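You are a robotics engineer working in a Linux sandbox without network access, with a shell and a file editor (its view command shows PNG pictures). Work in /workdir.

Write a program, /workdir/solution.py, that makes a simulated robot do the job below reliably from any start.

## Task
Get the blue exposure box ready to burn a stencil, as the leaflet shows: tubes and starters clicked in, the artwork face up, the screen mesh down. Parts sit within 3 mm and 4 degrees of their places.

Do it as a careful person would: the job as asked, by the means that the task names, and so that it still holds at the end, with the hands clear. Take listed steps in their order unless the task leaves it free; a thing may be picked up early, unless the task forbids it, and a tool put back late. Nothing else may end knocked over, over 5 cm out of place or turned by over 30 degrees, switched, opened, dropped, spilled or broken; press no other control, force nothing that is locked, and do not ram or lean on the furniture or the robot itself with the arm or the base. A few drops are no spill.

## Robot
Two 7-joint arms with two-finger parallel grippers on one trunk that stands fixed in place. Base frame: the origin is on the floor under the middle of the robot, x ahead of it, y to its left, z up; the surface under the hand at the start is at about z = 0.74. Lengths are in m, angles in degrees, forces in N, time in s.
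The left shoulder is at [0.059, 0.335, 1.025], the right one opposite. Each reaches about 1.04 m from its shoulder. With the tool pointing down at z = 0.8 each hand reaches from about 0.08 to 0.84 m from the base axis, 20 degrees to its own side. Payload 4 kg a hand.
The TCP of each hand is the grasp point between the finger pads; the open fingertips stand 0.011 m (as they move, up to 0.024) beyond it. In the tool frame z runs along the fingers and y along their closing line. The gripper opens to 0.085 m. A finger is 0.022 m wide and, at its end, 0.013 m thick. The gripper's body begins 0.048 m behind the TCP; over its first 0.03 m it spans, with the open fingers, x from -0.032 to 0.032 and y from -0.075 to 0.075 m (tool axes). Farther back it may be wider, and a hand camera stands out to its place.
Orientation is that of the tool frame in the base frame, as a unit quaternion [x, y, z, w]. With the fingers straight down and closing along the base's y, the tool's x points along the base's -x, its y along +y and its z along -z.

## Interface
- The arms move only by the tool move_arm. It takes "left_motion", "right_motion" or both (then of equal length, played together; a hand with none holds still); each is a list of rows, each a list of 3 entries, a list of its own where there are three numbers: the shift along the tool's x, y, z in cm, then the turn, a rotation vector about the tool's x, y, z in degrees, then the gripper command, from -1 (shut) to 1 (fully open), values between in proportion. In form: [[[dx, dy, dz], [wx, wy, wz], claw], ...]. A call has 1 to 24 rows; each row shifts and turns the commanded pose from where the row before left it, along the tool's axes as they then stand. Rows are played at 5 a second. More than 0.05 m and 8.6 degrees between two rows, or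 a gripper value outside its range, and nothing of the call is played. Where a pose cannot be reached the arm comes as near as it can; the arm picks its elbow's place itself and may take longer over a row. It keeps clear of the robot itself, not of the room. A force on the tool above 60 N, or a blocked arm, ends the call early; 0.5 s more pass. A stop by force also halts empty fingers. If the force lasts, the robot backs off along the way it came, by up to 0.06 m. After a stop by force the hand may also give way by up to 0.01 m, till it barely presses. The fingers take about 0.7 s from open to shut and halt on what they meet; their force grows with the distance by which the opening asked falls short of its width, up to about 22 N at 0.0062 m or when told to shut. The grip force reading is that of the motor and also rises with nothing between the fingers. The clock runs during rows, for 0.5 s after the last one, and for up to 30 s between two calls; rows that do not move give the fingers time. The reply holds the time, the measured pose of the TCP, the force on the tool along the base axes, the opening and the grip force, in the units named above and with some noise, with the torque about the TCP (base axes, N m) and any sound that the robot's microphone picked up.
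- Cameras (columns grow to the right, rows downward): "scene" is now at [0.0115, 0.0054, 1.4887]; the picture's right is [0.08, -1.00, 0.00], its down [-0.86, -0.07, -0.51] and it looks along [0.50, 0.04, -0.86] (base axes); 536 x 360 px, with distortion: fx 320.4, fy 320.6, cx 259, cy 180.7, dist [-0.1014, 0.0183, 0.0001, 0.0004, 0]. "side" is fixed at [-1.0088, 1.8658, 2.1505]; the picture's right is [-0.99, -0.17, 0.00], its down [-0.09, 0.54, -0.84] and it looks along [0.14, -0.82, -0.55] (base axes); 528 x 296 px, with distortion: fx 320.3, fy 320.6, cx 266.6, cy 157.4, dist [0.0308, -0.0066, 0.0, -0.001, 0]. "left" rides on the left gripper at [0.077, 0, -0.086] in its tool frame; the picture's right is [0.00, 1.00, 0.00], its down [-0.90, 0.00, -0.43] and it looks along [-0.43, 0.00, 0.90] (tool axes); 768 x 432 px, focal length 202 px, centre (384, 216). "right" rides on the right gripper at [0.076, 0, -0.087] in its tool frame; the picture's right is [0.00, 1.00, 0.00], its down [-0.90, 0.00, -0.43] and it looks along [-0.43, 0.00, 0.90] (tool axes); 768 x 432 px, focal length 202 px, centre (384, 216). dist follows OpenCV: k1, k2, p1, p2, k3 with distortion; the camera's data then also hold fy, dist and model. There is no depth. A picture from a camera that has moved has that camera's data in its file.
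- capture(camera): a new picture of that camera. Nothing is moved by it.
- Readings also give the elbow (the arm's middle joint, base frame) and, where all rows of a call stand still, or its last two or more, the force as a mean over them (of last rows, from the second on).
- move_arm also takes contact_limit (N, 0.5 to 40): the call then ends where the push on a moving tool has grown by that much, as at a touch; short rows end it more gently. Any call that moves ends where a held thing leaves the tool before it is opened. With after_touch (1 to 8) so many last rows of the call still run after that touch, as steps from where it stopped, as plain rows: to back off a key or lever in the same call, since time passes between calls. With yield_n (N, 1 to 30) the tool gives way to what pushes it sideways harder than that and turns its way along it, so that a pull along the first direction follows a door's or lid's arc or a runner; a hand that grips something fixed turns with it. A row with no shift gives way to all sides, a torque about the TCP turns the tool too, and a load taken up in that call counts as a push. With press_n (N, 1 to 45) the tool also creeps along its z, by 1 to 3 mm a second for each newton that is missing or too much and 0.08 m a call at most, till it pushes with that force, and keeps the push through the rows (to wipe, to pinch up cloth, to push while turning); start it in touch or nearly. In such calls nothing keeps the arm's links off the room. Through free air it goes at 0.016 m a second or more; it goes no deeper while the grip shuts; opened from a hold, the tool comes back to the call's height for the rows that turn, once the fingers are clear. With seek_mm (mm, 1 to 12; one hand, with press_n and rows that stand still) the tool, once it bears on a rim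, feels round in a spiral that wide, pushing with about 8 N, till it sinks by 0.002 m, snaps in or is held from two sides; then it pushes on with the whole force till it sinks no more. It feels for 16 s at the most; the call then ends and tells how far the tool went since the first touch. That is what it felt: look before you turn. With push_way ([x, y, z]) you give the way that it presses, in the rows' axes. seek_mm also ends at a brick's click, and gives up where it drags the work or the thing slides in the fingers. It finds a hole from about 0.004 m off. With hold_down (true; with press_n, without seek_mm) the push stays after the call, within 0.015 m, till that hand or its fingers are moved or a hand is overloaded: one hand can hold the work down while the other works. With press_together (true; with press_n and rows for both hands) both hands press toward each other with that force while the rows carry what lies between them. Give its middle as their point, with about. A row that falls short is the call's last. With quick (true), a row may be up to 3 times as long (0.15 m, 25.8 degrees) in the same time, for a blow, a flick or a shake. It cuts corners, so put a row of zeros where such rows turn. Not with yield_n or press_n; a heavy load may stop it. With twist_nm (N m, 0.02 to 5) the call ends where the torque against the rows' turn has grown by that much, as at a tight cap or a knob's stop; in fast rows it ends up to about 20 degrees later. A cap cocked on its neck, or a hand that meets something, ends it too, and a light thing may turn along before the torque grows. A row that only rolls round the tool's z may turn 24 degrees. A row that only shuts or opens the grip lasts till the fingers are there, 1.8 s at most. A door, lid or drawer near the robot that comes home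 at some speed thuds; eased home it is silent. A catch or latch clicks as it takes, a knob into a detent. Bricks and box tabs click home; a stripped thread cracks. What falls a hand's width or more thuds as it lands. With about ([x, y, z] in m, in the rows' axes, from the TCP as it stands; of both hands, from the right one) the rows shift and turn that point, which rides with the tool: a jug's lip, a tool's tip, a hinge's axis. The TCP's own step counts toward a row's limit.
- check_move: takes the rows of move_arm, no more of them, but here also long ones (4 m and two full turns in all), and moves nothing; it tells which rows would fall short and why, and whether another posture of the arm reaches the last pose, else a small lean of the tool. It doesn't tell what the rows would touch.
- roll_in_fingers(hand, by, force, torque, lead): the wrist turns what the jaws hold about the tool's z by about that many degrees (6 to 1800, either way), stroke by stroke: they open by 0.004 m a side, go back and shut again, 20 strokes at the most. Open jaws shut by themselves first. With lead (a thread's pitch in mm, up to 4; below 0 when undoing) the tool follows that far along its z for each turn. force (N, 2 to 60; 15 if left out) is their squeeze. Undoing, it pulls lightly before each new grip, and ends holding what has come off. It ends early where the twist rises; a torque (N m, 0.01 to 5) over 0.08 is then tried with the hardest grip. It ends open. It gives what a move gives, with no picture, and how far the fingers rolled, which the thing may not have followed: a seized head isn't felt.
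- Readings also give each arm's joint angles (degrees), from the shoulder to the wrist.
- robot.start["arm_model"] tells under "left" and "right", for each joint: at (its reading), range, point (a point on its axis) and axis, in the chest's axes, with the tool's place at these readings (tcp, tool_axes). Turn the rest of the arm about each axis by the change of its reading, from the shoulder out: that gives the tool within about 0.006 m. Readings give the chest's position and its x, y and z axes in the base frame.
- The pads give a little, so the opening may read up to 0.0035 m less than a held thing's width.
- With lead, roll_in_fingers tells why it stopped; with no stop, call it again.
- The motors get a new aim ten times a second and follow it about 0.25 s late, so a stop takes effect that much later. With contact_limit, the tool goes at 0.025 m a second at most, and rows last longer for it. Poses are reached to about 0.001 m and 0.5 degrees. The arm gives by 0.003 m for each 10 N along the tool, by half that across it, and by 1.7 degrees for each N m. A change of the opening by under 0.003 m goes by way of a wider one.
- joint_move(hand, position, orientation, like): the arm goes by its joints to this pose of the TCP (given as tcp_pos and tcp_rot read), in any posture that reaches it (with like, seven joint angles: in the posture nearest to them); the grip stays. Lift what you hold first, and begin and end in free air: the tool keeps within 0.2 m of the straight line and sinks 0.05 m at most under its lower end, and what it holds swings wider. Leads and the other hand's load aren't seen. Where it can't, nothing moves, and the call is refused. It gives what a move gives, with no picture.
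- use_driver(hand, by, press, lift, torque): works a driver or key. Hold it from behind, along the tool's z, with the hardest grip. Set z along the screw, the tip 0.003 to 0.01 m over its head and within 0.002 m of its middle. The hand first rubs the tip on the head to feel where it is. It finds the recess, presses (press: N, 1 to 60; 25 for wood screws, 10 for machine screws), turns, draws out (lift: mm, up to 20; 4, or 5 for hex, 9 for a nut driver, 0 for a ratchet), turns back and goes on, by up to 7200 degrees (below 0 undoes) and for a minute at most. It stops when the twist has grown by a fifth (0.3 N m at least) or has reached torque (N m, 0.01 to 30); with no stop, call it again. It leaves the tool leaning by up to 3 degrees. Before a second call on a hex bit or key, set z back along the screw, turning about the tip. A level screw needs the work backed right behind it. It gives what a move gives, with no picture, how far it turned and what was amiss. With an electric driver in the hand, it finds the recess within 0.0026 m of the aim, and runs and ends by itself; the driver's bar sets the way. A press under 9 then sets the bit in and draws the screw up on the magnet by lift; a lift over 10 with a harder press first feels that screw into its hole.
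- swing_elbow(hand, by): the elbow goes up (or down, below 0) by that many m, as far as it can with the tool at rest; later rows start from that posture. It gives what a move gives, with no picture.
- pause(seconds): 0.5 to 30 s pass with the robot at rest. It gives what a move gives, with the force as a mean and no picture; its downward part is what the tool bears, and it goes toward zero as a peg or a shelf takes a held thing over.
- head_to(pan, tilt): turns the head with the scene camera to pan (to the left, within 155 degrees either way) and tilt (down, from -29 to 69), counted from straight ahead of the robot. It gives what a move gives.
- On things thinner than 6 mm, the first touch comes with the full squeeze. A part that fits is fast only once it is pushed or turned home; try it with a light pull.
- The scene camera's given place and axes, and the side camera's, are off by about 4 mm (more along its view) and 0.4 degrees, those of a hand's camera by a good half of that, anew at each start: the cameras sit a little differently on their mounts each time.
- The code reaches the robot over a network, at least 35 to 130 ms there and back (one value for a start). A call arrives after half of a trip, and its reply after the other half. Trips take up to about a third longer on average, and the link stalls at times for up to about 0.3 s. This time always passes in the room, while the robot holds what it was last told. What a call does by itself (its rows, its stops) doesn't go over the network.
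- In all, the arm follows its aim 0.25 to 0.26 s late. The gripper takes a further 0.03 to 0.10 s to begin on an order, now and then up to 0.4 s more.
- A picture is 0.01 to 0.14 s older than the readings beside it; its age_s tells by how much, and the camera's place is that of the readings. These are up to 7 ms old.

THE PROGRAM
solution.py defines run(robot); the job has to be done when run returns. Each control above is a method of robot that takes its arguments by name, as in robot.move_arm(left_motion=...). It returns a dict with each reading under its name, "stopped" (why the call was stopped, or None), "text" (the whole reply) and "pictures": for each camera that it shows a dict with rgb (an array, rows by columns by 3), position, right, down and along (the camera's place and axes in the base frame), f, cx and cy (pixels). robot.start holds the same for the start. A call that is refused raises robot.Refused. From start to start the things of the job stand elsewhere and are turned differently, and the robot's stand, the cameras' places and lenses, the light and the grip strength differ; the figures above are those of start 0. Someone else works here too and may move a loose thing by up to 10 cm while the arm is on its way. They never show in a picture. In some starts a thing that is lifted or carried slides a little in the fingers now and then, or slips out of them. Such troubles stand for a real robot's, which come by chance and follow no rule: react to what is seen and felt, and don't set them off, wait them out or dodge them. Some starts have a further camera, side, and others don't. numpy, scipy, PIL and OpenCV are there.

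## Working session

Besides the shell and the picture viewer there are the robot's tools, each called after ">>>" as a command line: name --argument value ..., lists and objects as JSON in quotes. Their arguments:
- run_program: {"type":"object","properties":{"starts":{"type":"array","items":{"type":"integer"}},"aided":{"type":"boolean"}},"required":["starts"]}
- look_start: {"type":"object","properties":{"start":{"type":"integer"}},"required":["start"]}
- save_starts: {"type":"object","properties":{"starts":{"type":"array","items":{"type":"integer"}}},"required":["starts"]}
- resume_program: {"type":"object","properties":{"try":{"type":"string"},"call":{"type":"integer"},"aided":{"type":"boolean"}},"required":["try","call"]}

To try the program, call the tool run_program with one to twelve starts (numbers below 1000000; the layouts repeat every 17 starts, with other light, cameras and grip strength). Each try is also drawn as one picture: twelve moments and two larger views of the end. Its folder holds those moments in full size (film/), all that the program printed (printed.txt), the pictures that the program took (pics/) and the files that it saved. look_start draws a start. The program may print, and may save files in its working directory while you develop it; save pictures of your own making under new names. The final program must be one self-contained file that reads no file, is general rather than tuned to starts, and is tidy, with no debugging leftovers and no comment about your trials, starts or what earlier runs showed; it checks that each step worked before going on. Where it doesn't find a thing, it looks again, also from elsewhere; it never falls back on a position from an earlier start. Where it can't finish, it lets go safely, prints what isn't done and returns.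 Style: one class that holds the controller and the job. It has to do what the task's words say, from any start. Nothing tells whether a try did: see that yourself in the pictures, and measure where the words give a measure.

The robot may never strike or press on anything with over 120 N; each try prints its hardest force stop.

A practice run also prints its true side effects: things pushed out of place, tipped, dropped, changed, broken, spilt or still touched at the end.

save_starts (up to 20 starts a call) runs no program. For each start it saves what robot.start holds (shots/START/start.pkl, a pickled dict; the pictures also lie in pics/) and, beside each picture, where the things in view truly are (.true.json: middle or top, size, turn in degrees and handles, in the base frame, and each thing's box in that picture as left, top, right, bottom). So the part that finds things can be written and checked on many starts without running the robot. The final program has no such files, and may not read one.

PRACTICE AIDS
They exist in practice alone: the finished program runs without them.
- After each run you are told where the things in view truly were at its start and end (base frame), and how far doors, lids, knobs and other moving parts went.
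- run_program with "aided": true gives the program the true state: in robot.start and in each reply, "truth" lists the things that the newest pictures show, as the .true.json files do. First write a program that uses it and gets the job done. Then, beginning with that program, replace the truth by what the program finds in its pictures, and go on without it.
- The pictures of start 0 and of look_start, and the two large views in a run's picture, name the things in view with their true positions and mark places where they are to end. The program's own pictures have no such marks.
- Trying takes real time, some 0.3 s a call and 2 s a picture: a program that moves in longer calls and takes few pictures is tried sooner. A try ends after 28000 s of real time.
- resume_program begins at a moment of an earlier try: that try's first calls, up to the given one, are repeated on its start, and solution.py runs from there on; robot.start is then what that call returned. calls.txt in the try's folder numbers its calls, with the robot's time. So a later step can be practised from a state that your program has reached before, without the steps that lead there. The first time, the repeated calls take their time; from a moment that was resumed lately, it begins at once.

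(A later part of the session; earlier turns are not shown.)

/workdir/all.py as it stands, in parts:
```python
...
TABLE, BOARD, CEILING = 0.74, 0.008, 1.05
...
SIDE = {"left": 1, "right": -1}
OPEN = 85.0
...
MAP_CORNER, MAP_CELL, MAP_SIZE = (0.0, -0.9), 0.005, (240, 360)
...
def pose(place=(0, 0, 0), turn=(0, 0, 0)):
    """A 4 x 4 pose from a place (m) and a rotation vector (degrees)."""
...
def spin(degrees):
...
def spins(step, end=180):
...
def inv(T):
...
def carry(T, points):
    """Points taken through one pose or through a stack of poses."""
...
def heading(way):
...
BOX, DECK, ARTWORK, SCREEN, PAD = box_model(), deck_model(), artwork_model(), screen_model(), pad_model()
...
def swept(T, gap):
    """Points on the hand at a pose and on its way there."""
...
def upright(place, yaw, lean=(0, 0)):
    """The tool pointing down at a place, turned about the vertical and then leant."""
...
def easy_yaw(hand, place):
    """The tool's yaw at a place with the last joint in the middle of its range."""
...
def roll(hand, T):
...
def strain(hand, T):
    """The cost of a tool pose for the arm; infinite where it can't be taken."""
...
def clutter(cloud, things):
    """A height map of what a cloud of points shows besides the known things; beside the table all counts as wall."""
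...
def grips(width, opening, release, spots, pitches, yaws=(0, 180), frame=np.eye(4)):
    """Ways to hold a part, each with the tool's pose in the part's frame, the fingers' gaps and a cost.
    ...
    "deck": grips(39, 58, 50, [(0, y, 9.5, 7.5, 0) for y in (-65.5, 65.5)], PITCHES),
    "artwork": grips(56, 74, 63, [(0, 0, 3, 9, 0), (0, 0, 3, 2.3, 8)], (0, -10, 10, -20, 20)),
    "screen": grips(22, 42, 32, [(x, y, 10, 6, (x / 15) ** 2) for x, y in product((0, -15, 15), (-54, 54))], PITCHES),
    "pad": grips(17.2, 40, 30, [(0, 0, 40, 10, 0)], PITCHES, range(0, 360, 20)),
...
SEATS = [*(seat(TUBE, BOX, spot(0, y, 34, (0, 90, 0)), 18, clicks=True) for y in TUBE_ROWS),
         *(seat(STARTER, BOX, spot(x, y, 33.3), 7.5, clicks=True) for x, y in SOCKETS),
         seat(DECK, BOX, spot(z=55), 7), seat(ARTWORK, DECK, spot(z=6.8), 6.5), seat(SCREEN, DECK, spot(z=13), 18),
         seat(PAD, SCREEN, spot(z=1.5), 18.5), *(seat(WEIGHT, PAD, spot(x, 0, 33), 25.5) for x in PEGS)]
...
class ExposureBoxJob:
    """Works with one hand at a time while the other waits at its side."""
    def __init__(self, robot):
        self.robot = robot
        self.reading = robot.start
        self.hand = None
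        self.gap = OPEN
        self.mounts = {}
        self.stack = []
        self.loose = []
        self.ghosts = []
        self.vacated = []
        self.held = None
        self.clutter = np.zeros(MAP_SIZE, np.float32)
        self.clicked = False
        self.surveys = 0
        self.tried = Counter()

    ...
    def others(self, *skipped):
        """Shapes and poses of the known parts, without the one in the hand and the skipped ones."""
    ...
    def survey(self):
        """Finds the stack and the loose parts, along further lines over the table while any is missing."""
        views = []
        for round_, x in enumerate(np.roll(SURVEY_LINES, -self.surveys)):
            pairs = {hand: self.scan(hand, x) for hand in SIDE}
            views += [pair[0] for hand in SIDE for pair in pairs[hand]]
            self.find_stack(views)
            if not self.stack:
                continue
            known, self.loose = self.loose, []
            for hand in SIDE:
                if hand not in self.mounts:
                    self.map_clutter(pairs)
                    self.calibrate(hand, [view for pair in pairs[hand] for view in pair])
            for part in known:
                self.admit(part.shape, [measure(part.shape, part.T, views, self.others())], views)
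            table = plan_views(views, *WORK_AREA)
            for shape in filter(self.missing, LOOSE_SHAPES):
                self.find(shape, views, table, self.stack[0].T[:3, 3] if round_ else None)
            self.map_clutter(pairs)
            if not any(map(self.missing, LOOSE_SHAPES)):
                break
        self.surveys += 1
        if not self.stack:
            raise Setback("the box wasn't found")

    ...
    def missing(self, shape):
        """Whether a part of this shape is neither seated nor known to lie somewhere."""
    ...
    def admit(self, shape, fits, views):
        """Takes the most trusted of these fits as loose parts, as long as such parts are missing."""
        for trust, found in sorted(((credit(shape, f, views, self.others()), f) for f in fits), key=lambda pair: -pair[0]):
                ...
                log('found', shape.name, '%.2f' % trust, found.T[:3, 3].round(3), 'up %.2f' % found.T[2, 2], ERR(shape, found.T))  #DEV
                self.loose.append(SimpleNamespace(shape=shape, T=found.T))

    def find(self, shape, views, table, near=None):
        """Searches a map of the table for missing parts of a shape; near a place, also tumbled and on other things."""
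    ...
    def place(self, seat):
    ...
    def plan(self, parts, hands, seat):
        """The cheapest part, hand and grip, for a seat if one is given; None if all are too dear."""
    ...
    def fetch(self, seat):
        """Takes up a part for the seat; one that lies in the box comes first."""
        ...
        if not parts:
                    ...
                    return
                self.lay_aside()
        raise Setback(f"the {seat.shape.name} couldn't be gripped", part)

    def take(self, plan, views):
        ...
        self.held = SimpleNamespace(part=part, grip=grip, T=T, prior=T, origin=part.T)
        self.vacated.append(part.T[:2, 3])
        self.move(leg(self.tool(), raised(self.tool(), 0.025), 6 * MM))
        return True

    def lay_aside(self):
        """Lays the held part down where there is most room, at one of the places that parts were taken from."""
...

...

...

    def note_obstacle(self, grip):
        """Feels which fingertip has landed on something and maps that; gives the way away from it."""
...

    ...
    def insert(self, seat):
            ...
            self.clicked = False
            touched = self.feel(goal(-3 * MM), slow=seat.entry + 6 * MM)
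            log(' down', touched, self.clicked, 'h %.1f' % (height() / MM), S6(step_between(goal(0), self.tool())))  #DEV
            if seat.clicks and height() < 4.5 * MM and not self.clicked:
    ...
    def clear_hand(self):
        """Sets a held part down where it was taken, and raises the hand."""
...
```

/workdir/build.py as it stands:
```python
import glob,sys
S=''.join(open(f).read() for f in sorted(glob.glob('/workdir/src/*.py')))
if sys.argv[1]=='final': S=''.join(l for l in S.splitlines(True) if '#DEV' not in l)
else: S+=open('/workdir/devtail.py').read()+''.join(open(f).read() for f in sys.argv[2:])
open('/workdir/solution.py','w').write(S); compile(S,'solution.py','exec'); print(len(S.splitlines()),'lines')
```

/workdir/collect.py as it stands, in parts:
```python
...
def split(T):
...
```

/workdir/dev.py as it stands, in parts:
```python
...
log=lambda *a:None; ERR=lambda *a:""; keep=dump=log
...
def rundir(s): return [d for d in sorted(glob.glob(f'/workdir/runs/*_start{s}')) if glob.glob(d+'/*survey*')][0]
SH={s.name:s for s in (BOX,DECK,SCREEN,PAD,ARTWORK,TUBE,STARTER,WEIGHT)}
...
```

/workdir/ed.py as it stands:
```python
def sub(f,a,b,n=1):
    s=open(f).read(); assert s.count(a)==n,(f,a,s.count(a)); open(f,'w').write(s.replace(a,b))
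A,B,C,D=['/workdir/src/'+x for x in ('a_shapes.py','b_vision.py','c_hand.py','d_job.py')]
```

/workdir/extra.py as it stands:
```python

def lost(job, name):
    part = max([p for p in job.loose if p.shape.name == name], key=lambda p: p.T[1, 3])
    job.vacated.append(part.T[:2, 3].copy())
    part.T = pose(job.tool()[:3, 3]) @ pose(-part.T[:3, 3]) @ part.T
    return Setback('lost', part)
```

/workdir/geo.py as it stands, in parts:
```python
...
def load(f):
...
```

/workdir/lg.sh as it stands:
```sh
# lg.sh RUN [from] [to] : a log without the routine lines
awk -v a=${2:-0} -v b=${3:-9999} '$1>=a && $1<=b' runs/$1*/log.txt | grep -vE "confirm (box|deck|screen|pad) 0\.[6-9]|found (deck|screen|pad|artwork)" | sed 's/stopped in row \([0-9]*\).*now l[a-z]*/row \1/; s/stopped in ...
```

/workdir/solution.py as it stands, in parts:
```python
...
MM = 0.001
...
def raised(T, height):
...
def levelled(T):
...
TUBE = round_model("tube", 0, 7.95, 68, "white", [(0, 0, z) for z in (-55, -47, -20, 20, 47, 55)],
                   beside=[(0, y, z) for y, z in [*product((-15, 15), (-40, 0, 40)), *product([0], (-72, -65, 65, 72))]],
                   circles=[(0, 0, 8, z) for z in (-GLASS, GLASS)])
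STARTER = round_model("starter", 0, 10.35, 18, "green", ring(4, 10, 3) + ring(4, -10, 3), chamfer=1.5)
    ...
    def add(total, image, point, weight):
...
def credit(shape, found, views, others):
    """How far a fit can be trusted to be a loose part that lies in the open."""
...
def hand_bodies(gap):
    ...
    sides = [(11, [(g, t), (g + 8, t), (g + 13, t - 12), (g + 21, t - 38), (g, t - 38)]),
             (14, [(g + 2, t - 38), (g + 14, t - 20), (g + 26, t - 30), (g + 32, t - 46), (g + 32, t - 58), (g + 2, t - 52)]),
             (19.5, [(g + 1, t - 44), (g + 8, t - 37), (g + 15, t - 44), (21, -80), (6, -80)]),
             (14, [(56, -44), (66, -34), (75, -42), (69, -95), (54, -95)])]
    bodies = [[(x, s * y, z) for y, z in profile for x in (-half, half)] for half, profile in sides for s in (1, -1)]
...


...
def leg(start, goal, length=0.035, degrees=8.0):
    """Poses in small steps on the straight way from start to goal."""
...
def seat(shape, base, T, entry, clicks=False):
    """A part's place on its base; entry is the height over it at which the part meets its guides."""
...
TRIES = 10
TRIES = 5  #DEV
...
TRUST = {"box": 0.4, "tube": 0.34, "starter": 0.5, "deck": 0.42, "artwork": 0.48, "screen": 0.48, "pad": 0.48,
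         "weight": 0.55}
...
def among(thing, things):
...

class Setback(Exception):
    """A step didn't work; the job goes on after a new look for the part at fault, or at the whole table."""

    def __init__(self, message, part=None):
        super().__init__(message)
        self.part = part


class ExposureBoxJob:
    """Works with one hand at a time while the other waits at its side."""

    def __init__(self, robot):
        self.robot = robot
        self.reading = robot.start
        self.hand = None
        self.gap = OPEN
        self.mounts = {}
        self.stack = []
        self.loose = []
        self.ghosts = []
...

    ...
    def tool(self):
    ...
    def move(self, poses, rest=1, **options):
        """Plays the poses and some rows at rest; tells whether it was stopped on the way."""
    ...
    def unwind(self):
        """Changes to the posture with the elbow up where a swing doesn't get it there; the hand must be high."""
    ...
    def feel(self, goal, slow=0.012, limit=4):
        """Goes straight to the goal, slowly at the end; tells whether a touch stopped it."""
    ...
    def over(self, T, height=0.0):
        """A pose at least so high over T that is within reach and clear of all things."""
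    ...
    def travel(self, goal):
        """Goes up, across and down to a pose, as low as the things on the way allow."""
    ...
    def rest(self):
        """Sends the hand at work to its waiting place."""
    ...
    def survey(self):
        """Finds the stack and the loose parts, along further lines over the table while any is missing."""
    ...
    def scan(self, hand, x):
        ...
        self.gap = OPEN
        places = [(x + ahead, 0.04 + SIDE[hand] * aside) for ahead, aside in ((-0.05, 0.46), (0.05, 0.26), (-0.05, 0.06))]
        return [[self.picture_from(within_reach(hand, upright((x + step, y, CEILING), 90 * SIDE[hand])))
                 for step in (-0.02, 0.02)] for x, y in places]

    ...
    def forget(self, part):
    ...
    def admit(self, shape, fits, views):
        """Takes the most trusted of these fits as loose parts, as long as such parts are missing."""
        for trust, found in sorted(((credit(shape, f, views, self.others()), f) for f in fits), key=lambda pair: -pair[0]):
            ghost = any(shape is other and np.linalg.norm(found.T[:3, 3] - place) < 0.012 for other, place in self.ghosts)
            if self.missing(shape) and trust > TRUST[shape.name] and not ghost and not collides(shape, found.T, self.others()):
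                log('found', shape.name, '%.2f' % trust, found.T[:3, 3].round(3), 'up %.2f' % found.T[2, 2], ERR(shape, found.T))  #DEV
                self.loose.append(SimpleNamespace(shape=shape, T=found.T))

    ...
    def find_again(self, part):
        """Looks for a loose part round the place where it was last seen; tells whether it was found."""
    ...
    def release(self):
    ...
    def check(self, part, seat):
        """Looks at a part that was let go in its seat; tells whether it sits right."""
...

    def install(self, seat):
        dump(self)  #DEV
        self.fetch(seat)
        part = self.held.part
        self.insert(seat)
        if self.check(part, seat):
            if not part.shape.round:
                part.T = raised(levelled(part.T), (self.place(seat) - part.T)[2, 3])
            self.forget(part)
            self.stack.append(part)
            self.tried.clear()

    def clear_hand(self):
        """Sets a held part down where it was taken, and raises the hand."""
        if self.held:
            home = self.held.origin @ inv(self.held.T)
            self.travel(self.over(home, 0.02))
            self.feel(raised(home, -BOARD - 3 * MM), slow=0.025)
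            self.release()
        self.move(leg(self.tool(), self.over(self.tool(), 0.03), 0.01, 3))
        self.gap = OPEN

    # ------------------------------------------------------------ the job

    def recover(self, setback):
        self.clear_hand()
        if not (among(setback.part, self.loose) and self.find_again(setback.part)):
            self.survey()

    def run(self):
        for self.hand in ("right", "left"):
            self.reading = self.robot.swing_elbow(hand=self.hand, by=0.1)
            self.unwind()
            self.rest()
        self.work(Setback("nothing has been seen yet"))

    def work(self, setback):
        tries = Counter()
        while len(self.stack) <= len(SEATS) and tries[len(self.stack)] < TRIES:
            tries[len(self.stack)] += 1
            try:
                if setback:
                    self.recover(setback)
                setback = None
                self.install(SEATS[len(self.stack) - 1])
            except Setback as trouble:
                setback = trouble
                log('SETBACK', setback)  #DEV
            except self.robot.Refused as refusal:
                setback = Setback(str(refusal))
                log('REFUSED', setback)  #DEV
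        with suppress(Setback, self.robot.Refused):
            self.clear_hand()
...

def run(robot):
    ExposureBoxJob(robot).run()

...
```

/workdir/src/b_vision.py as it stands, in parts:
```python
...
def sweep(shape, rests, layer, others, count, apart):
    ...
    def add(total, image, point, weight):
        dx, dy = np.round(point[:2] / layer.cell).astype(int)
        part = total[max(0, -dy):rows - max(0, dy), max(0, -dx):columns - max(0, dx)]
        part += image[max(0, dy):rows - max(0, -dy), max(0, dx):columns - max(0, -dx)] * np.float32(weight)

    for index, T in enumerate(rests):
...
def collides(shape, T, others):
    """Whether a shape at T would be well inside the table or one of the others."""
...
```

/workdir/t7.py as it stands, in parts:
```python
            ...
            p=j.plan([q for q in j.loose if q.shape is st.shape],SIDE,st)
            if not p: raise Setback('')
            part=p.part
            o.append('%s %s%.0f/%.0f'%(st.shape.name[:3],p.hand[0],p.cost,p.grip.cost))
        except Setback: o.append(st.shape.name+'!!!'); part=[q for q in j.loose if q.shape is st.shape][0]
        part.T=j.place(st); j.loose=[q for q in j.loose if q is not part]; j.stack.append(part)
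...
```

```bash
cd /workdir; W=170 sh lg.sh 026_start70
```

```text
194 found starter 0.72 [0.56 0.09 0.77] up 0.05 e(0.7 -0.6 0.5)
194 PLAN ASIDE starter left 8.5 [-0.02  0.   -0.01] gc 1.1 tilt 16 roll -92
203  confirm starter 0.69 259 [2.2 3.4 13.0|-0.4 0.2 -0.1] e(0.5 -0.7 1.0)
203 PLAN ASIDE starter left 10.2 [-0.02  0.   -0.01] gc 1.1 tilt 11 roll -93
205  confirm starter 0.71 386 [0.4 0.8 0.1|0.2 -0.3 0.1] e(0.7 -0.7 0.7)
208  at grip False [-0.4 -0.2 0.0|-0.3 0.2 -0.4]
209  gap 20.9
210 ASIDE [0.41 0.06 0.76] 0.3
214     > {'cl': 4} row 19 F [0.4, 0.7, 0.1]
217 plan starter left 20.0 [-0.01  0.    0.03] gc 3.2 tilt 62 roll 82
223  confirm starter 0.81 221 [-1.0 -2.3 -5.8|-0.5 0.2 1.7] e(-0.7 -1.0 1.2)
223 plan starter left 22.0 [-0.01  0.    0.03] gc 3.2 tilt 59 roll 83
225  confirm starter 0.85 346 [0.2 0.3 0.0|0.0 -0.1 -0.1] e(-0.7 -0.9 1.1)
229  at grip False [0.0 0.3 0.2|-0.5 0.3 -0.3]
230  gap 20.7
236   held 0.81 [0.1 -0.0 -0.0|1.0 -0.1 -0.0] | 0.78 0.90  73 tp(-0.2 0.2 1.1) tilt 2
238   held 0.77 [0.3 0.0 -0.1|0.9 -0.3 -0.0] | 0.76 0.86  74 tp(0.5 -0.1 2.2) tilt 6
241   held 0.67 [0.1 0.0 -0.0|0.6 -0.1 -0.0] | 0.65 0.77  74 tp(0.1 0.0 1.7) tilt 2
245  hover [-0.2 0.4 -0.1|0.4 -0.2 0.1] tilt 29 roll 21
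246     > {'cl': 4} heard: snap / row 8 F [3.5, 1.2, 0.0]
246  down True True h 0.5 [0.3 0.1 0.2|0.7 -0.1 -1.0]
247   held 0.67 [-0.2 0.0 0.1|0.9 0.3 0.0] | 0.75 0.88  37 tp(0.6 -0.7 1.2) tilt 1
247  in seat 1.5 mm 0.2 deg h 0.3
254  confirm starter 0.70 215 [-0.2 0.0 1.2|0.8 -1.0 -0.9] e(0.7 -0.5 0.0)
254 CHECK starter 0.6 mm 0.0 deg [ 0.3  0.2 -0.5] [0.3 0.2] True
254 plan starter right 1.1 [0.   0.   0.02] gc 0.0 tilt 1 roll -99
266  confirm starter 0.83 258 [-0.2 0.5 -10.8|0.1 -0.8 1.3] e(-0.1 0.5 0.7)
266 plan starter right 4.1 [0.   0.   0.02] gc 0.0 tilt 0 roll 55
271  confirm starter 0.80 387 [0.0 0.0 0.1|0.2 -0.0 0.0] e(0.1 0.5 0.8)
275  at grip False [0.1 -0.1 0.5|0.4 0.3 -0.4]
276  gap 20.8
281   held 0.89 [0.1 0.2 0.0|-1.1 -0.1 -0.1] | 0.16 0.89  47 tp(-0.9 -0.1 0.1) tilt 0
283   held 0.89 [-0.1 0.2 -0.0|-0.4 0.0 -0.1] | 0.92 0.92  48 tp(-1.1 0.5 0.3) tilt 0
286   held 0.80 [-0.1 0.1 0.0|-0.9 -0.0 -0.1] | 0.28 0.83  47 tp(-1.1 -0.3 0.4) tilt 0
290  hover [-0.1 0.1 0.1|-0.4 0.2 -0.0] tilt 0 roll -19
291     > {'cl': 4} heard: snap / row 9 F [-0.1, -1.9, -1.4]
291  down True True h -0.6 [0.1 -0.4 0.1|-0.0 -0.0 0.6]
292   held 0.79 [0.0 0.0 0.0|-0.4 -0.0 -0.0] | 0.77 0.82  32 tp(-0.5 0.3 0.5) tilt 0
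292  in seat 0.7 mm 0.5 deg h -0.6
299  confirm starter 0.74 238 [0.4 -0.3 0.1|0.0 0.2 0.3] e(0.2 0.5 0.8)
299 CHECK starter 0.4 mm 0.0 deg [ 0.2  0.3 -0.1] [0.2 0.3] True
303 END real 297 s, sim 524.2 elbows (0.3621, 268) (0.3941, 259)
```

```bash
cd /workdir; cat > t11.py <<'E'
from dev import *
for s in range(17,34):
    K=pickle.load(open(rundir(s)+'/known.pk','rb'))
    print(s%17,' '.join('%s(%.2f %.2f)'%(n[:3],*T[:2,3])+(' y%.0f'%heading(T[:3,0]) if n=='box' else '') for n,T in K))
E
python t11.py
```

```text
0 box(0.47 0.06) y91 dec(0.65 0.48) scr(0.66 -0.21) pad(0.70 0.04) art(0.46 0.41) tub(0.56 -0.35) tub(0.40 -0.17) sta(0.47 -0.43) sta(0.47 -0.37) wei(0.69 0.19) wei(0.41 0.53)
1 box(0.51 0.07) y165 dec(0.63 0.38) scr(0.65 -0.21) pad(0.52 -0.18) art(0.46 0.39) tub(0.52 -0.38) tub(0.39 -0.32) sta(0.63 -0.34) sta(0.47 -0.28) wei(0.55 0.58) wei(0.42 0.25)
2 box(0.58 0.11) y-56 dec(0.72 0.43) scr(0.73 -0.28) pad(0.52 -0.19) art(0.46 0.41) tub(0.48 -0.34) tub(0.56 -0.04) sta(0.41 0.06) sta(0.41 -0.23) wei(0.44 0.59) wei(0.39 0.20)
3 box(0.39 0.13) y105 dec(0.57 0.47) scr(0.66 -0.23) pad(0.44 -0.17) art(0.38 0.41) tub(0.33 -0.17) tub(0.41 -0.38) sta(0.38 -0.06) sta(0.53 0.07) wei(0.38 0.53) wei(0.62 0.28)
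4 box(0.59 0.05) y58 dec(0.63 0.38) scr(0.66 -0.28) pad(0.53 -0.27) art(0.46 0.35) tub(0.36 -0.14) tub(0.55 -0.10) sta(0.62 -0.41) sta(0.40 -0.27) wei(0.61 0.53) wei(0.39 0.48)
5 box(0.46 0.06) y-101 dec(0.46 0.36) scr(0.47 -0.41) pad(0.40 -0.22) art(0.33 0.35) tub(0.30 -0.16) tub(0.52 -0.09) sta(0.28 -0.44) sta(0.30 -0.31) wei(0.26 0.38) wei(0.41 0.52)
6 box(0.53 0.03) y121 dec(0.54 0.41) scr(0.58 -0.30) pad(0.44 -0.22) art(0.37 0.37) tub(0.34 -0.38) tub(0.44 -0.37) sta(0.63 -0.17) sta(0.58 -0.17) wei(0.36 0.18) wei(0.34 0.11)
7 box(0.62 0.04) y-173 dec(0.67 0.49) scr(0.66 -0.21) pad(0.53 -0.17) art(0.48 0.40) tub(0.54 -0.34) tub(0.43 -0.02) sta(0.41 -0.38) sta(0.45 -0.25) wei(0.52 0.19) wei(0.43 0.51)
8 box(0.57 0.11) y-19 dec(0.67 0.50) scr(0.67 -0.26) pad(0.48 -0.17) art(0.42 0.43) tub(0.58 -0.06) tub(0.37 -0.38) sta(0.54 -0.34) sta(0.56 -0.21) wei(0.35 0.34) wei(0.43 0.61)
9 box(0.51 0.08) y82 dec(0.68 0.44) scr(0.71 -0.27) pad(0.53 -0.22) art(0.46 0.36) tub(0.52 -0.42) tub(0.52 -0.09) sta(0.45 -0.47) sta(0.38 -0.12) wei(0.71 0.15) wei(0.47 0.54)
10 box(0.51 0.03) y146 dec(0.57 0.39) scr(0.63 -0.31) pad(0.43 -0.22) art(0.36 0.36) tub(0.31 -0.22) tub(0.60 -0.18) sta(0.39 -0.49) sta(0.45 -0.34) wei(0.46 0.54) wei(0.32 0.11)
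11 box(0.58 -0.07) y-96 dec(0.61 0.33) scr(0.55 -0.50) pad(0.48 -0.32) art(0.43 0.28) tub(0.40 -0.30) tub(0.39 -0.13) sta(0.31 -0.49) sta(0.36 -0.39) wei(0.37 0.39) wei(0.40 0.02)
12 box(0.40 -0.01) y-162 dec(0.51 0.33) scr(0.56 -0.36) pad(0.37 -0.27) art(0.29 0.33) tub(0.25 -0.27) tub(0.31 -0.49) sta(0.50 -0.52) sta(0.41 -0.16) wei(0.58 0.14) wei(0.25 0.16)
13 box(0.57 0.15) y-4 dec(0.71 0.45) scr(0.71 -0.23) pad(0.54 -0.16) art(0.45 0.41) tub(0.45 -0.27) tub(0.60 0.33) sta(0.37 -0.15) sta(0.44 -0.38) wei(0.45 0.60) wei(0.55 0.59)
14 box(0.64 0.02) y171 dec(0.63 0.24) scr(0.60 -0.44) pad(0.58 -0.17) art(0.46 0.29) tub(0.40 -0.03) tub(0.53 -0.28) sta(0.47 -0.12) sta(0.40 -0.42) wei(0.50 0.42) wei(0.38 0.33)
15 box(0.55 0.15) y12 dec(0.76 0.46) scr(0.74 -0.25) pad(0.62 -0.41) art(0.53 0.40) tub(0.47 -0.18) tub(0.60 -0.05) sta(0.59 0.01) sta(0.41 -0.29) wei(0.59 0.31) wei(0.48 0.60)
16 box(0.69 0.03) y-107 dec(0.68 0.41) scr(0.77 -0.36) pad(0.54 -0.41) art(0.49 0.37) tub(0.48 -0.23) tub(0.56 -0.23) sta(0.47 -0.07) sta(0.50 -0.32) wei(0.43 0.44) wei(0.57 0.21)
```

```bash
cd /workdir; cat > t12.py <<'E'
from dev import *
class R: start={}
for a in sys.argv[1:]:
    s,dx,dy=a.split(','); s=int(s); dx,dy=float(dx),float(dy); D=pose((dx,dy,0))
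    K=[SimpleNamespace(shape=SH[n],T=D@T) for n,T in pickle.load(open(rundir(s)+'/known.pk','rb'))]
    j=ExposureBoxJob(R); j.stack=K[:1]; j.loose=K[1:]
    j.clutter=np.roll(np.load(rundir(s)+'/clutter.npy'),(round(dx/MAP_CELL),round(dy/MAP_CELL)),(0,1))
    o=[]; t0=time.time()
    for st in SEATS:
        ps=[q for q in j.loose if q.shape is st.shape]
        p=j.plan(ps,SIDE,st)
        if p: part=p.part; o.append('%s %s%.0f/%.0f'%(st.shape.name[:3],p.hand[0],p.cost,p.grip.cost))
        else:
            part=ps[0]; p=j.plan([part],SIDE,None); o.append(st.shape.name+'!!!'+('(aside %s%.0f)'%(p.hand[0],p.cost) if p else ''))
        part.T=j.place(st); j.loose=[q for q in j.loose if q is not part]; j.stack.append(part)
    print(a,K[0].T[:2,3],'%.0fs'%(time.time()-t0),*o,flush=True)
E
(python t12.py 30,0,0 30,0.04,0.06 32,0.05,0.06 19,0.05,0.08 20,-0.05,0.06 > o1.txt &  python t12.py 33,0,0 33,0.05,0 33,0.03,0.08 33,0.03,-0.08 28,0.04,-0.06 29,-0.05,-0.03 > o2.txt; wait); cat o1.txt o2.txt
```

```text
30,0,0 [0.57 0.15] 17s tub l6/2 tub r4/0 sta r2/0 sta r3/0 dec l4/0 art l4/0 scr r7/0 pad l3/0 wei l2/0 wei l2/0
30,0.04,0.06 [0.61 0.21] 16s tub l6/2 tub l6/0 sta l2/0 sta r7/2 dec l6/0 art l4/0 scr r10/0 pad l1/0 wei l2/0 wei l2/0
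32,0.05,0.06 [0.6  0.21] 16s tub l4/0 tub l3/0 sta l1/0 sta r15/3 dec l5/0 art l4/0 scr r9/0 pad r8/0 wei l2/0 wei l2/0
19,0.05,0.08 [0.63 0.19] 17s tub l8/2 tub r7/0 sta l1/0 sta l3/0 dec l5/0 art l4/0 scr r15/1 pad l2/0 wei l2/0 wei l2/0
20,-0.05,0.06 [0.34 0.19] 16s tub l5/0 tub r6/0 sta l1/0 sta l1/0 dec l4/0 art l4/0 scr l9/0 pad l2/0 wei l2/0 wei l2/0
33,0,0 [0.69 0.03] 17s tub r5/0 tub r2/0 sta l2/0 sta r1/0 dec l4/0 art l6/0 scr r7/0 pad r1/0 wei l3/1 wei l4/1
33,0.05,0 [0.74 0.03] 18s tub r5/0 tub r3/0 sta l2/0 sta r2/0 dec l4/0 artwork!!!(aside l0) scr r11/1 pad r4/0 wei l4/1 wei l5/1
33,0.03,0.08 [0.72 0.11] 23s tub r6/0 tub l5/0 sta l1/0 sta r4/2 dec l4/0 art l5/0 scr r12/1 pad r8/1 wei l4/1 wei l4/1
33,0.03,-0.08 [ 0.72 -0.05] 19s tub r4/0 tub r2/0 sta r3/2 sta r1/0 dec l5/0 artwork!!!(aside l0) scr r10/1 pad r1/0 wei l4/1 wei l9/1
28,0.04,-0.06 [ 0.62 -0.13] 16s tub r4/0 tub r3/0 sta r1/0 sta r1/0 dec l5/0 art l9/0 scr r6/0 pad r0/0 wei r2/0 wei l7/1
29,-0.05,-0.03 [ 0.35 -0.04] 14s tub r4/0 tub r8/2 sta r1/0 sta r1/0 dec l4/0 artwork!!! scr r6/0 pad r1/0 wei l2/0 wei r4/0
```

```bash
cd /workdir; cat > e7.py <<'E'
from ed import *
sub(C,'''    "artwork": grips(56, 74, 63, [(0, 0, 3, 9, 0), (0, 0, 3, 2.3, 8)], (0, -10, 10, -20, 20)),
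''','''    "artwork": (grips(56, 74, 63, [(0, 0, 3, 9, 0), (0, 0, 3, 2.3, 8)], (0, -10, 10, -20, 20))
                + grips(56, 74, 63, [(0, 0, 3, 9, 15)], (-30, 30))),
''')
sub(D,"        self.vacated = []\n","        self.finds = []\n")
sub(D,"        self.vacated.append(part.T[:2, 3])\n","")
sub(D,"                self.loose.append(SimpleNamespace(shape=shape, T=found.T))\n","                self.loose.append(SimpleNamespace(shape=shape, T=found.T))\n                self.finds.append(found.T[:2, 3])\n")
s=open(D).read(); a=s.index('    def lay_aside'); b=s.index('    def note_obstacle')
open(D,'w').write(s[:a]+'''    def open_place(self):
        """A pose for the held part on the stretch of table where parts were found, with room round it for both hands."""
        held, crowding = self.held, self.crowding(self.others())
        points, low, high = held.part.shape.points, np.min(self.finds, 0), np.max(self.finds, 0)
        lying = pose([*-held.origin[:2, 3], TABLE + BOARD - carry(held.origin, points)[:, 2].min()]) @ held.origin
        best = np.inf, held.origin
        for x, y in product(np.linspace(low[0], high[0], 8), np.linspace(low[1], high[1], 21)):
            place = np.array([x, y, TABLE + 0.03])
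            awkward = sum(min(30, strain(hand, upright(place, easy_yaw(hand, place)))) for hand in SIDE)
            for T in pose((x, y, 0)) @ np.array(spins(30, 360)) @ lying:
                cost = awkward + strain(self.hand, T @ inv(held.T))
                if cost < best[0]:
                    cost += crowding(np.vstack([swept(T @ inv(held.T), OPEN), carry(T, points)]))
                    best = min(best, (cost, T), key=first)
        log('ASIDE', best[1][:3, 3], '%.1f' % best[0])  #DEV
        return best[1]

'''+s[b:])
sub(D,"                self.lay_aside()\n","                self.held.origin = self.open_place()\n                self.clear_hand()\n")
sub(D,'''        self.surveys += 1
''','''        self.surveys += 1
        self.ghosts = [ghost for ghost in self.ghosts if not self.missing(ghost[0])]
''')
E
python e7.py
cat > t12.py <<'E'
from dev import *
class R: start={}
for a in sys.argv[1:]:
    if ',' in a: s,dx,dy=a.split(','); s=int(s); dx,dy=float(dx),float(dy); yaw=0
    else: g=np.random.default_rng(int(a)); s=17+int(a)%17; dx,dy=g.normal(0,0.035,2); yaw=g.uniform(0,360)
    D=pose((dx,dy,0))
    K=[SimpleNamespace(shape=SH[n],T=D@T) for n,T in pickle.load(open(rundir(s)+'/known.pk','rb'))]
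    if not collides(BOX,K[0].T@spin(yaw),[(k.shape,k.T) for k in K[1:]]) and not any(collides(k.shape,k.T,[(BOX,K[0].T@spin(yaw))]) for k in K[1:]): K[0].T=K[0].T@spin(yaw)
    j=ExposureBoxJob(R); j.stack=K[:1]; j.loose=K[1:]; j.finds=[k.T[:2,3] for k in K[1:]]
    j.clutter=np.roll(np.load(rundir(s)+'/clutter.npy'),(round(dx/MAP_CELL),round(dy/MAP_CELL)),(0,1))
    o=[]; t0=time.time()
    for st in SEATS:
        ps=[q for q in j.loose if q.shape is st.shape]
        p=j.plan(ps,SIDE,st)
        if p:
            part=p.part
            if p.cost>20: o.append('%s %s%.0f/%.0f'%(st.shape.name[:3],p.hand[0],p.cost,p.grip.cost))
        else:
            part=ps[0]; p=j.plan([part],SIDE,None); o.append(st.shape.name+'!!!'+str(part.T[:2,3]))
            if p:
                j.hand=p.hand; j.held=SimpleNamespace(part=part,T=inv(p.T)@part.T,origin=part.T); part.T=j.open_place(); j.held=None
                q=j.plan([part],SIDE,st); o.append('(aside %s%.0f to %s then %s)'%(p.hand[0],p.cost,part.T[:2,3],q and (q.hand,round(q.cost))))
        part.T=j.place(st); j.loose=[q for q in j.loose if q is not part]; j.stack.append(part)
    print(a,s%17,K[0].T[:2,3],'%.0fs'%(time.time()-t0),*o,flush=True)
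E
(python t12.py 33,0.05,0 33,0.03,-0.08 $(seq 100 120) > o1.txt &  python t12.py 29,-0.05,-0.03 $(seq 121 143) > o2.txt; wait); cat o1.txt o2.txt
```

```text
33,0.05,0 16 [0.74 0.03] 19s artwork!!![0.54 0.37] (aside l0 to [0.48 0.02] then ('right', 15))
33,0.03,-0.08 16 [ 0.72 -0.05] 19s artwork!!![0.52 0.29] (aside l0 to [0.46 0.02] then ('right', 12))
100 15 [0.51 0.16] 22s
101 16 [ 0.66 -0.05] 17s
102 0 [0.49 0.13] 19s
103 1 [0.54 0.03] 17s
104 2 [0.6  0.13] 19s
105 3 [0.39 0.17] 17s
106 4 [0.62 0.06] 20s
107 5 [ 0.47 -0.01] 16s
108 6 [0.64 0.03] 21s
109 7 [0.65 0.08] 24s
110 8 [0.58 0.11] 20s
111 9 [0.5  0.05] 17s
112 10 [0.46 0.06] 17s
113 11 [ 0.63 -0.05] 17s
114 12 [ 0.37 -0.01] 17s art l45/17
115 13 [0.61 0.08] 16s
116 14 [0.62 0.02] 14s
117 15 [0.55 0.18] 20s
118 16 [0.67 0.04] 19s
119 0 [0.44 0.12] 22s
120 1 [0.48 0.1 ] 23s
29,-0.05,-0.03 12 [ 0.35 -0.04] 14s art l44/17
121 2 [0.57 0.09] 15s
122 3 [0.33 0.11] 18s
123 4 [0.56 0.04] 14s
124 5 [0.45 0.04] 17s
125 6 [ 0.45 -0.07] 18s
126 7 [0.62 0.05] 20s
127 8 [0.52 0.04] 14s
128 9 [0.52 0.02] 17s
129 10 [ 0.51 -0.03] 15s
130 11 [ 0.58 -0.04] 20s
131 12 [0.4  0.03] 14s
132 13 [0.58 0.16] 16s
133 14 [0.59 0.02] 15s
134 15 [0.58 0.15] 22s
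135 16 [0.7  0.04] 19s
136 0 [0.47 0.  ] 18s
137 1 [0.48 0.05] 19s
138 2 [0.52 0.09] 20s
139 3 [0.36 0.08] 18s
140 4 [0.55 0.11] 20s
141 5 [0.42 0.12] 23s
142 6 [ 0.52 -0.05] 18s
143 7 [0.58 0.09] 20s
```

```bash
cd /workdir; cat > e8.py <<'E'
from ed import *
import re
sub(D,'''class Setback(Exception):
    """A step didn't work; the job goes on after a new look for the part at fault, or at the whole table."""

    def __init__(self, message, part=None):
        super().__init__(message)
        self.part = part


class ExposureBoxJob:
    """Works with one hand at a time while the other waits at its side."""

''','''class ExposureBoxJob:
    """Works with one hand at a time while the other waits at its side."""

    class Setback(Exception):
        """A step didn't work; the job goes on after a new look for the part at fault, or at the whole table."""

        def __init__(self, message, part=None):
            super().__init__(message)
            self.part = part

''')
s=open(D).read(); s=s.replace('raise Setback(','raise self.Setback(')
a=s.index('    def clear_hand'); b=s.index('def run(robot)')
s=s[:a]+'''    def clear_hand(self):
        """Sets a held part down at its origin, or right below if the arm can't get there, and raises the hand."""
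        if self.held:
            goal = raised(self.held.origin @ inv(self.held.T), -BOARD - 3 * MM)
            try:
                self.travel(self.over(goal, 0.03))
            except self.Setback:
                if not self.held:
                    raise
                goal = raised(self.tool(), TABLE - self.tool()[2, 3])
            self.feel(goal, slow=0.025)
            self.release()
        self.move(leg(self.tool(), self.over(self.tool(), 0.03), 0.01, 3))
        self.gap = OPEN

    # ------------------------------------------------------------ the job

    def prepare(self):
        for self.hand in ("right", "left"):
            self.reading = self.robot.swing_elbow(hand=self.hand, by=0.1)
            self.unwind()
            self.rest()

    def recover(self, setback):
        self.clear_hand()
        if not (among(setback.part, self.loose) and self.find_again(setback.part)):
            self.survey()

    def advance(self, setback):
        """Gets over the last setback, if there was one, and fills the next seat."""
        if setback:
            self.recover(setback)
        self.install(SEATS[len(self.stack) - 1])

    def attempt(self, step, *arguments):
        """Runs a step; gives the setback that ended it, or None."""
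        try:
            step(*arguments)
        except self.Setback as setback:
            log('SETBACK', setback)  #DEV
            return setback
        except (self.robot.Refused, ValueError, IndexError) as error:
            log('REFUSED', error, traceback.format_exc())  #DEV
            return self.Setback(str(error))
        return None

    def run(self):
        self.attempt(self.prepare)
        self.work(self.Setback("nothing has been seen yet"))

    def work(self, setback):
        """Fills the seats in their order, with several tries for each, and takes the hand away."""
        tries = Counter()
        while len(self.stack) <= len(SEATS) and tries[len(self.stack)] < TRIES:
            tries[len(self.stack)] += 1
            setback = self.attempt(self.advance, setback)
        self.attempt(self.clear_hand)
        if not self.held:
            self.attempt(self.rest)
        undone = ", ".join(seat.shape.name for seat in SEATS[max(len(self.stack) - 1, 0):])
        print(f"Not done: {undone} ({setback})." if undone else "The box is ready.")


'''+s[b:]
open(D,'w').write(s)
sub(D,'''        if self.check(part, seat):
            if not part.shape.round:
                part.T = raised(levelled(part.T), (self.place(seat) - part.T)[2, 3])
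            self.forget(part)
            self.stack.append(part)
            self.tried.clear()
''','''        if not self.check(part, seat):
            raise self.Setback(f"the {seat.shape.name} doesn't sit right", part)
        if not part.shape.round:
            part.T = raised(levelled(part.T), (self.place(seat) - part.T)[2, 3])
        self.forget(part)
        self.stack.append(part)
        self.tried.clear()
''')
sub('extra.py',"    job.vacated.append(part.T[:2, 3].copy())\n","    job.finds += [p.T[:2, 3].copy() for p in job.loose]\n")
sub('extra.py',"return Setback","return job.Setback")
sub('t7.py',"raise Setback","raise j.Setback"); sub('t7.py',"except Setback","except j.Setback")
E
python e8.py; python build.py final; awk 'length>120{print FILENAME": "FNR": "length}' solution.py; python -m pyflakes solution.py; python -m pycodestyle --max-line-length=120 solution.py | head -30; grep -h "CHECK" runs/0{15,16,23,24}*/log.txt | awk '$4>2.6 || $6>3.4' 
```

```text
1630 lines
solution.py: 251: 121
solution.py: 697: 126
solution.py: 1199: 122
solution.py: 1239: 123
solution.py: 1240: 122
solution.py: 1241: 127
solution.py: 1421: 121
324 CHECK pad 3.2 mm 0.6 deg [-2.6 -0.8 -1.7] False
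324 CHECK pad 2.7 mm 0.5 deg [-2.2 -0.7 -1.3] False
492 CHECK weight 2.7 mm 0.0 deg [0.2 1.  0.6] [2.3 1.4] False
459 CHECK starter 4.1 mm 7.1 deg [ 0.7 -2.9  2.8] [ 0.7 -2.9] True
python3.13: No module named pyflakes
python3.13: No module named pycodestyle
```

```bash
cd /workdir; cat > e9.py <<'E'
from ed import *
sub(D,'''        if not self.check(part, seat):
            raise self.Setback(f"the {seat.shape.name} doesn't sit right", part)
        if not part.shape.round:
            part.T = raised(levelled(part.T), (self.place(seat) - part.T)[2, 3])
        self.forget(part)
        self.stack.append(part)
        self.tried.clear()
''','''        if self.check(part, seat):
            if not part.shape.round:
                part.T = raised(levelled(part.T), (self.place(seat) - part.T)[2, 3])
            self.forget(part)
            self.stack.append(part)
            self.tried.clear()
''')
sub(D,'''({setback})." if undone''','''({setback or 'it would not sit right'})." if undone''')
sub(D,'''    def install(self, seat):
''','''    def install(self, seat):
        """Brings a part to its seat; it joins the stack if it sits right, and else stays loose to be gripped anew."""
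''')
sub(A,'''                   beside=[(0, y, z) for y, z in [*product((-15, 15), (-40, 0, 40)), *product([0], (-72, -65, 65, 72))]],
''','''                   beside=[*product([0], (-15, 15), (-40, 0, 40)), *product([0], [0], (-72, -65, 65, 72))],
''')
sub(C,'''             (14, [(g + 2, t - 38), (g + 14, t - 20), (g + 26, t - 30), (g + 32, t - 46), (g + 32, t - 58), (g + 2, t - 52)]),
''','''             (14, [(g + 2, t - 38), (g + 14, t - 20), (g + 26, t - 30), (g + 32, t - 46), (g + 32, t - 58),
                   (g + 2, t - 52)]),
''')
sub(D,'''        places = [(x + ahead, 0.04 + SIDE[hand] * aside) for ahead, aside in ((-0.05, 0.46), (0.05, 0.26), (-0.05, 0.06))]
''','''        places = [(x + ahead, 0.04 + SIDE[hand] * aside)
                  for ahead, aside in ((-0.05, 0.46), (0.05, 0.26), (-0.05, 0.06))]
''')
sub(D,'''        for trust, found in sorted(((credit(shape, f, views, self.others()), f) for f in fits), key=lambda pair: -pair[0]):
            ghost = any(shape is other and np.linalg.norm(found.T[:3, 3] - place) < 0.012 for other, place in self.ghosts)
            if self.missing(shape) and trust > TRUST[shape.name] and not ghost and not collides(shape, found.T, self.others()):
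''','''        rated = [(credit(shape, found, views, self.others()), found) for found in fits]
        for trust, found in sorted(rated, key=first, reverse=True):
            ghost = any(shape is other and np.linalg.norm(found.T[:3, 3] - place) < 0.012
                        for other, place in self.ghosts)
            if (self.missing(shape) and trust > TRUST[shape.name] and not ghost
                    and not collides(shape, found.T, self.others())):
''')
sub(D,'"""A pose for the held part on the stretch of table where parts were found, with room round it for both hands."""','"""A pose for the held part on the stretch of table where parts were found, with room for both hands."""')
E
python e9.py; python build.py final; awk 'length>120{print FILENAME": "FNR": "length}' solution.py
cat > lint.py <<'E'
import ast,re,builtins
S=open('solution.py').read(); t=ast.parse(S)
names=set()
for n in ast.walk(t):
    if isinstance(n,(ast.FunctionDef,ast.ClassDef)): names.add(n.name)
    elif isinstance(n,ast.Name) and isinstance(n.ctx,ast.Store): names.add(n.id)
    elif isinstance(n,ast.alias): names.add(n.asname or n.name)
    elif isinstance(n,ast.arg): names.add(n.arg)
    elif isinstance(n,ast.Attribute) and isinstance(n.ctx,ast.Store): names.add(n.attr)
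    elif isinstance(n,ast.Call) and getattr(n.func,'id','')=='SimpleNamespace': names|={k.arg for k in n.keywords if k.arg}
print('once:',[n for n in names if len(re.findall(r'\b%s\b'%n,S))<2])
print('undefined:',{n.id for n in ast.walk(t) if isinstance(n,ast.Name) and n.id not in names and not hasattr(builtins,n.id)})
for f in ast.walk(t):
    if isinstance(f,ast.FunctionDef):
        st={n.id for n in ast.walk(f) if isinstance(n,ast.Name) and isinstance(n.ctx,ast.Store)}|{a.arg for a in f.args.args}
        ld={n.id for n in ast.walk(f) if isinstance(n,ast.Name) and isinstance(n.ctx,ast.Load)}
        if st-ld-{'_','self'}: print('unused',f.name,st-ld-{'_','self'})
E
python lint.py; grep -n "open(\|pickle\|truth\|log(" solution.py
```

```text
1635 lines
once: []
undefined: {'error'}
unused sweep {'part'}
unused add {'part'}
unused insert {'touched'}
297:        r, g, b = cv2.split(np.log(view.rgb + 8))
473:        light = np.log(pick(view.rgb, pixel(view, lines)).mean(-1) + 8)
```

```bash
cd /workdir; cat > e10.py <<'E'
from ed import *
sub(D,"            touched = self.feel(goal(-3 * MM), slow=seat.entry + 6 * MM)\n            log(' down', touched,","            self.feel(goal(-3 * MM), slow=seat.entry + 6 * MM)\n            log(' down', bool(self.reading['stopped']),")
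sub(B,'''        part = total[max(0, -dy):rows - max(0, dy), max(0, -dx):columns - max(0, dx)]
        part += image[max(0, dy):rows - max(0, -dy), max(0, dx):columns - max(0, -dx)] * np.float32(weight)
''','''        shifted = image[max(0, dy):rows - max(0, -dy), max(0, dx):columns - max(0, -dx)]
        total[max(0, -dy):rows - max(0, dy), max(0, -dx):columns - max(0, dx)] += shifted * np.float32(weight)
''')
E
python e10.py; python build.py dev drop.py
```

```text
1738 lines
```

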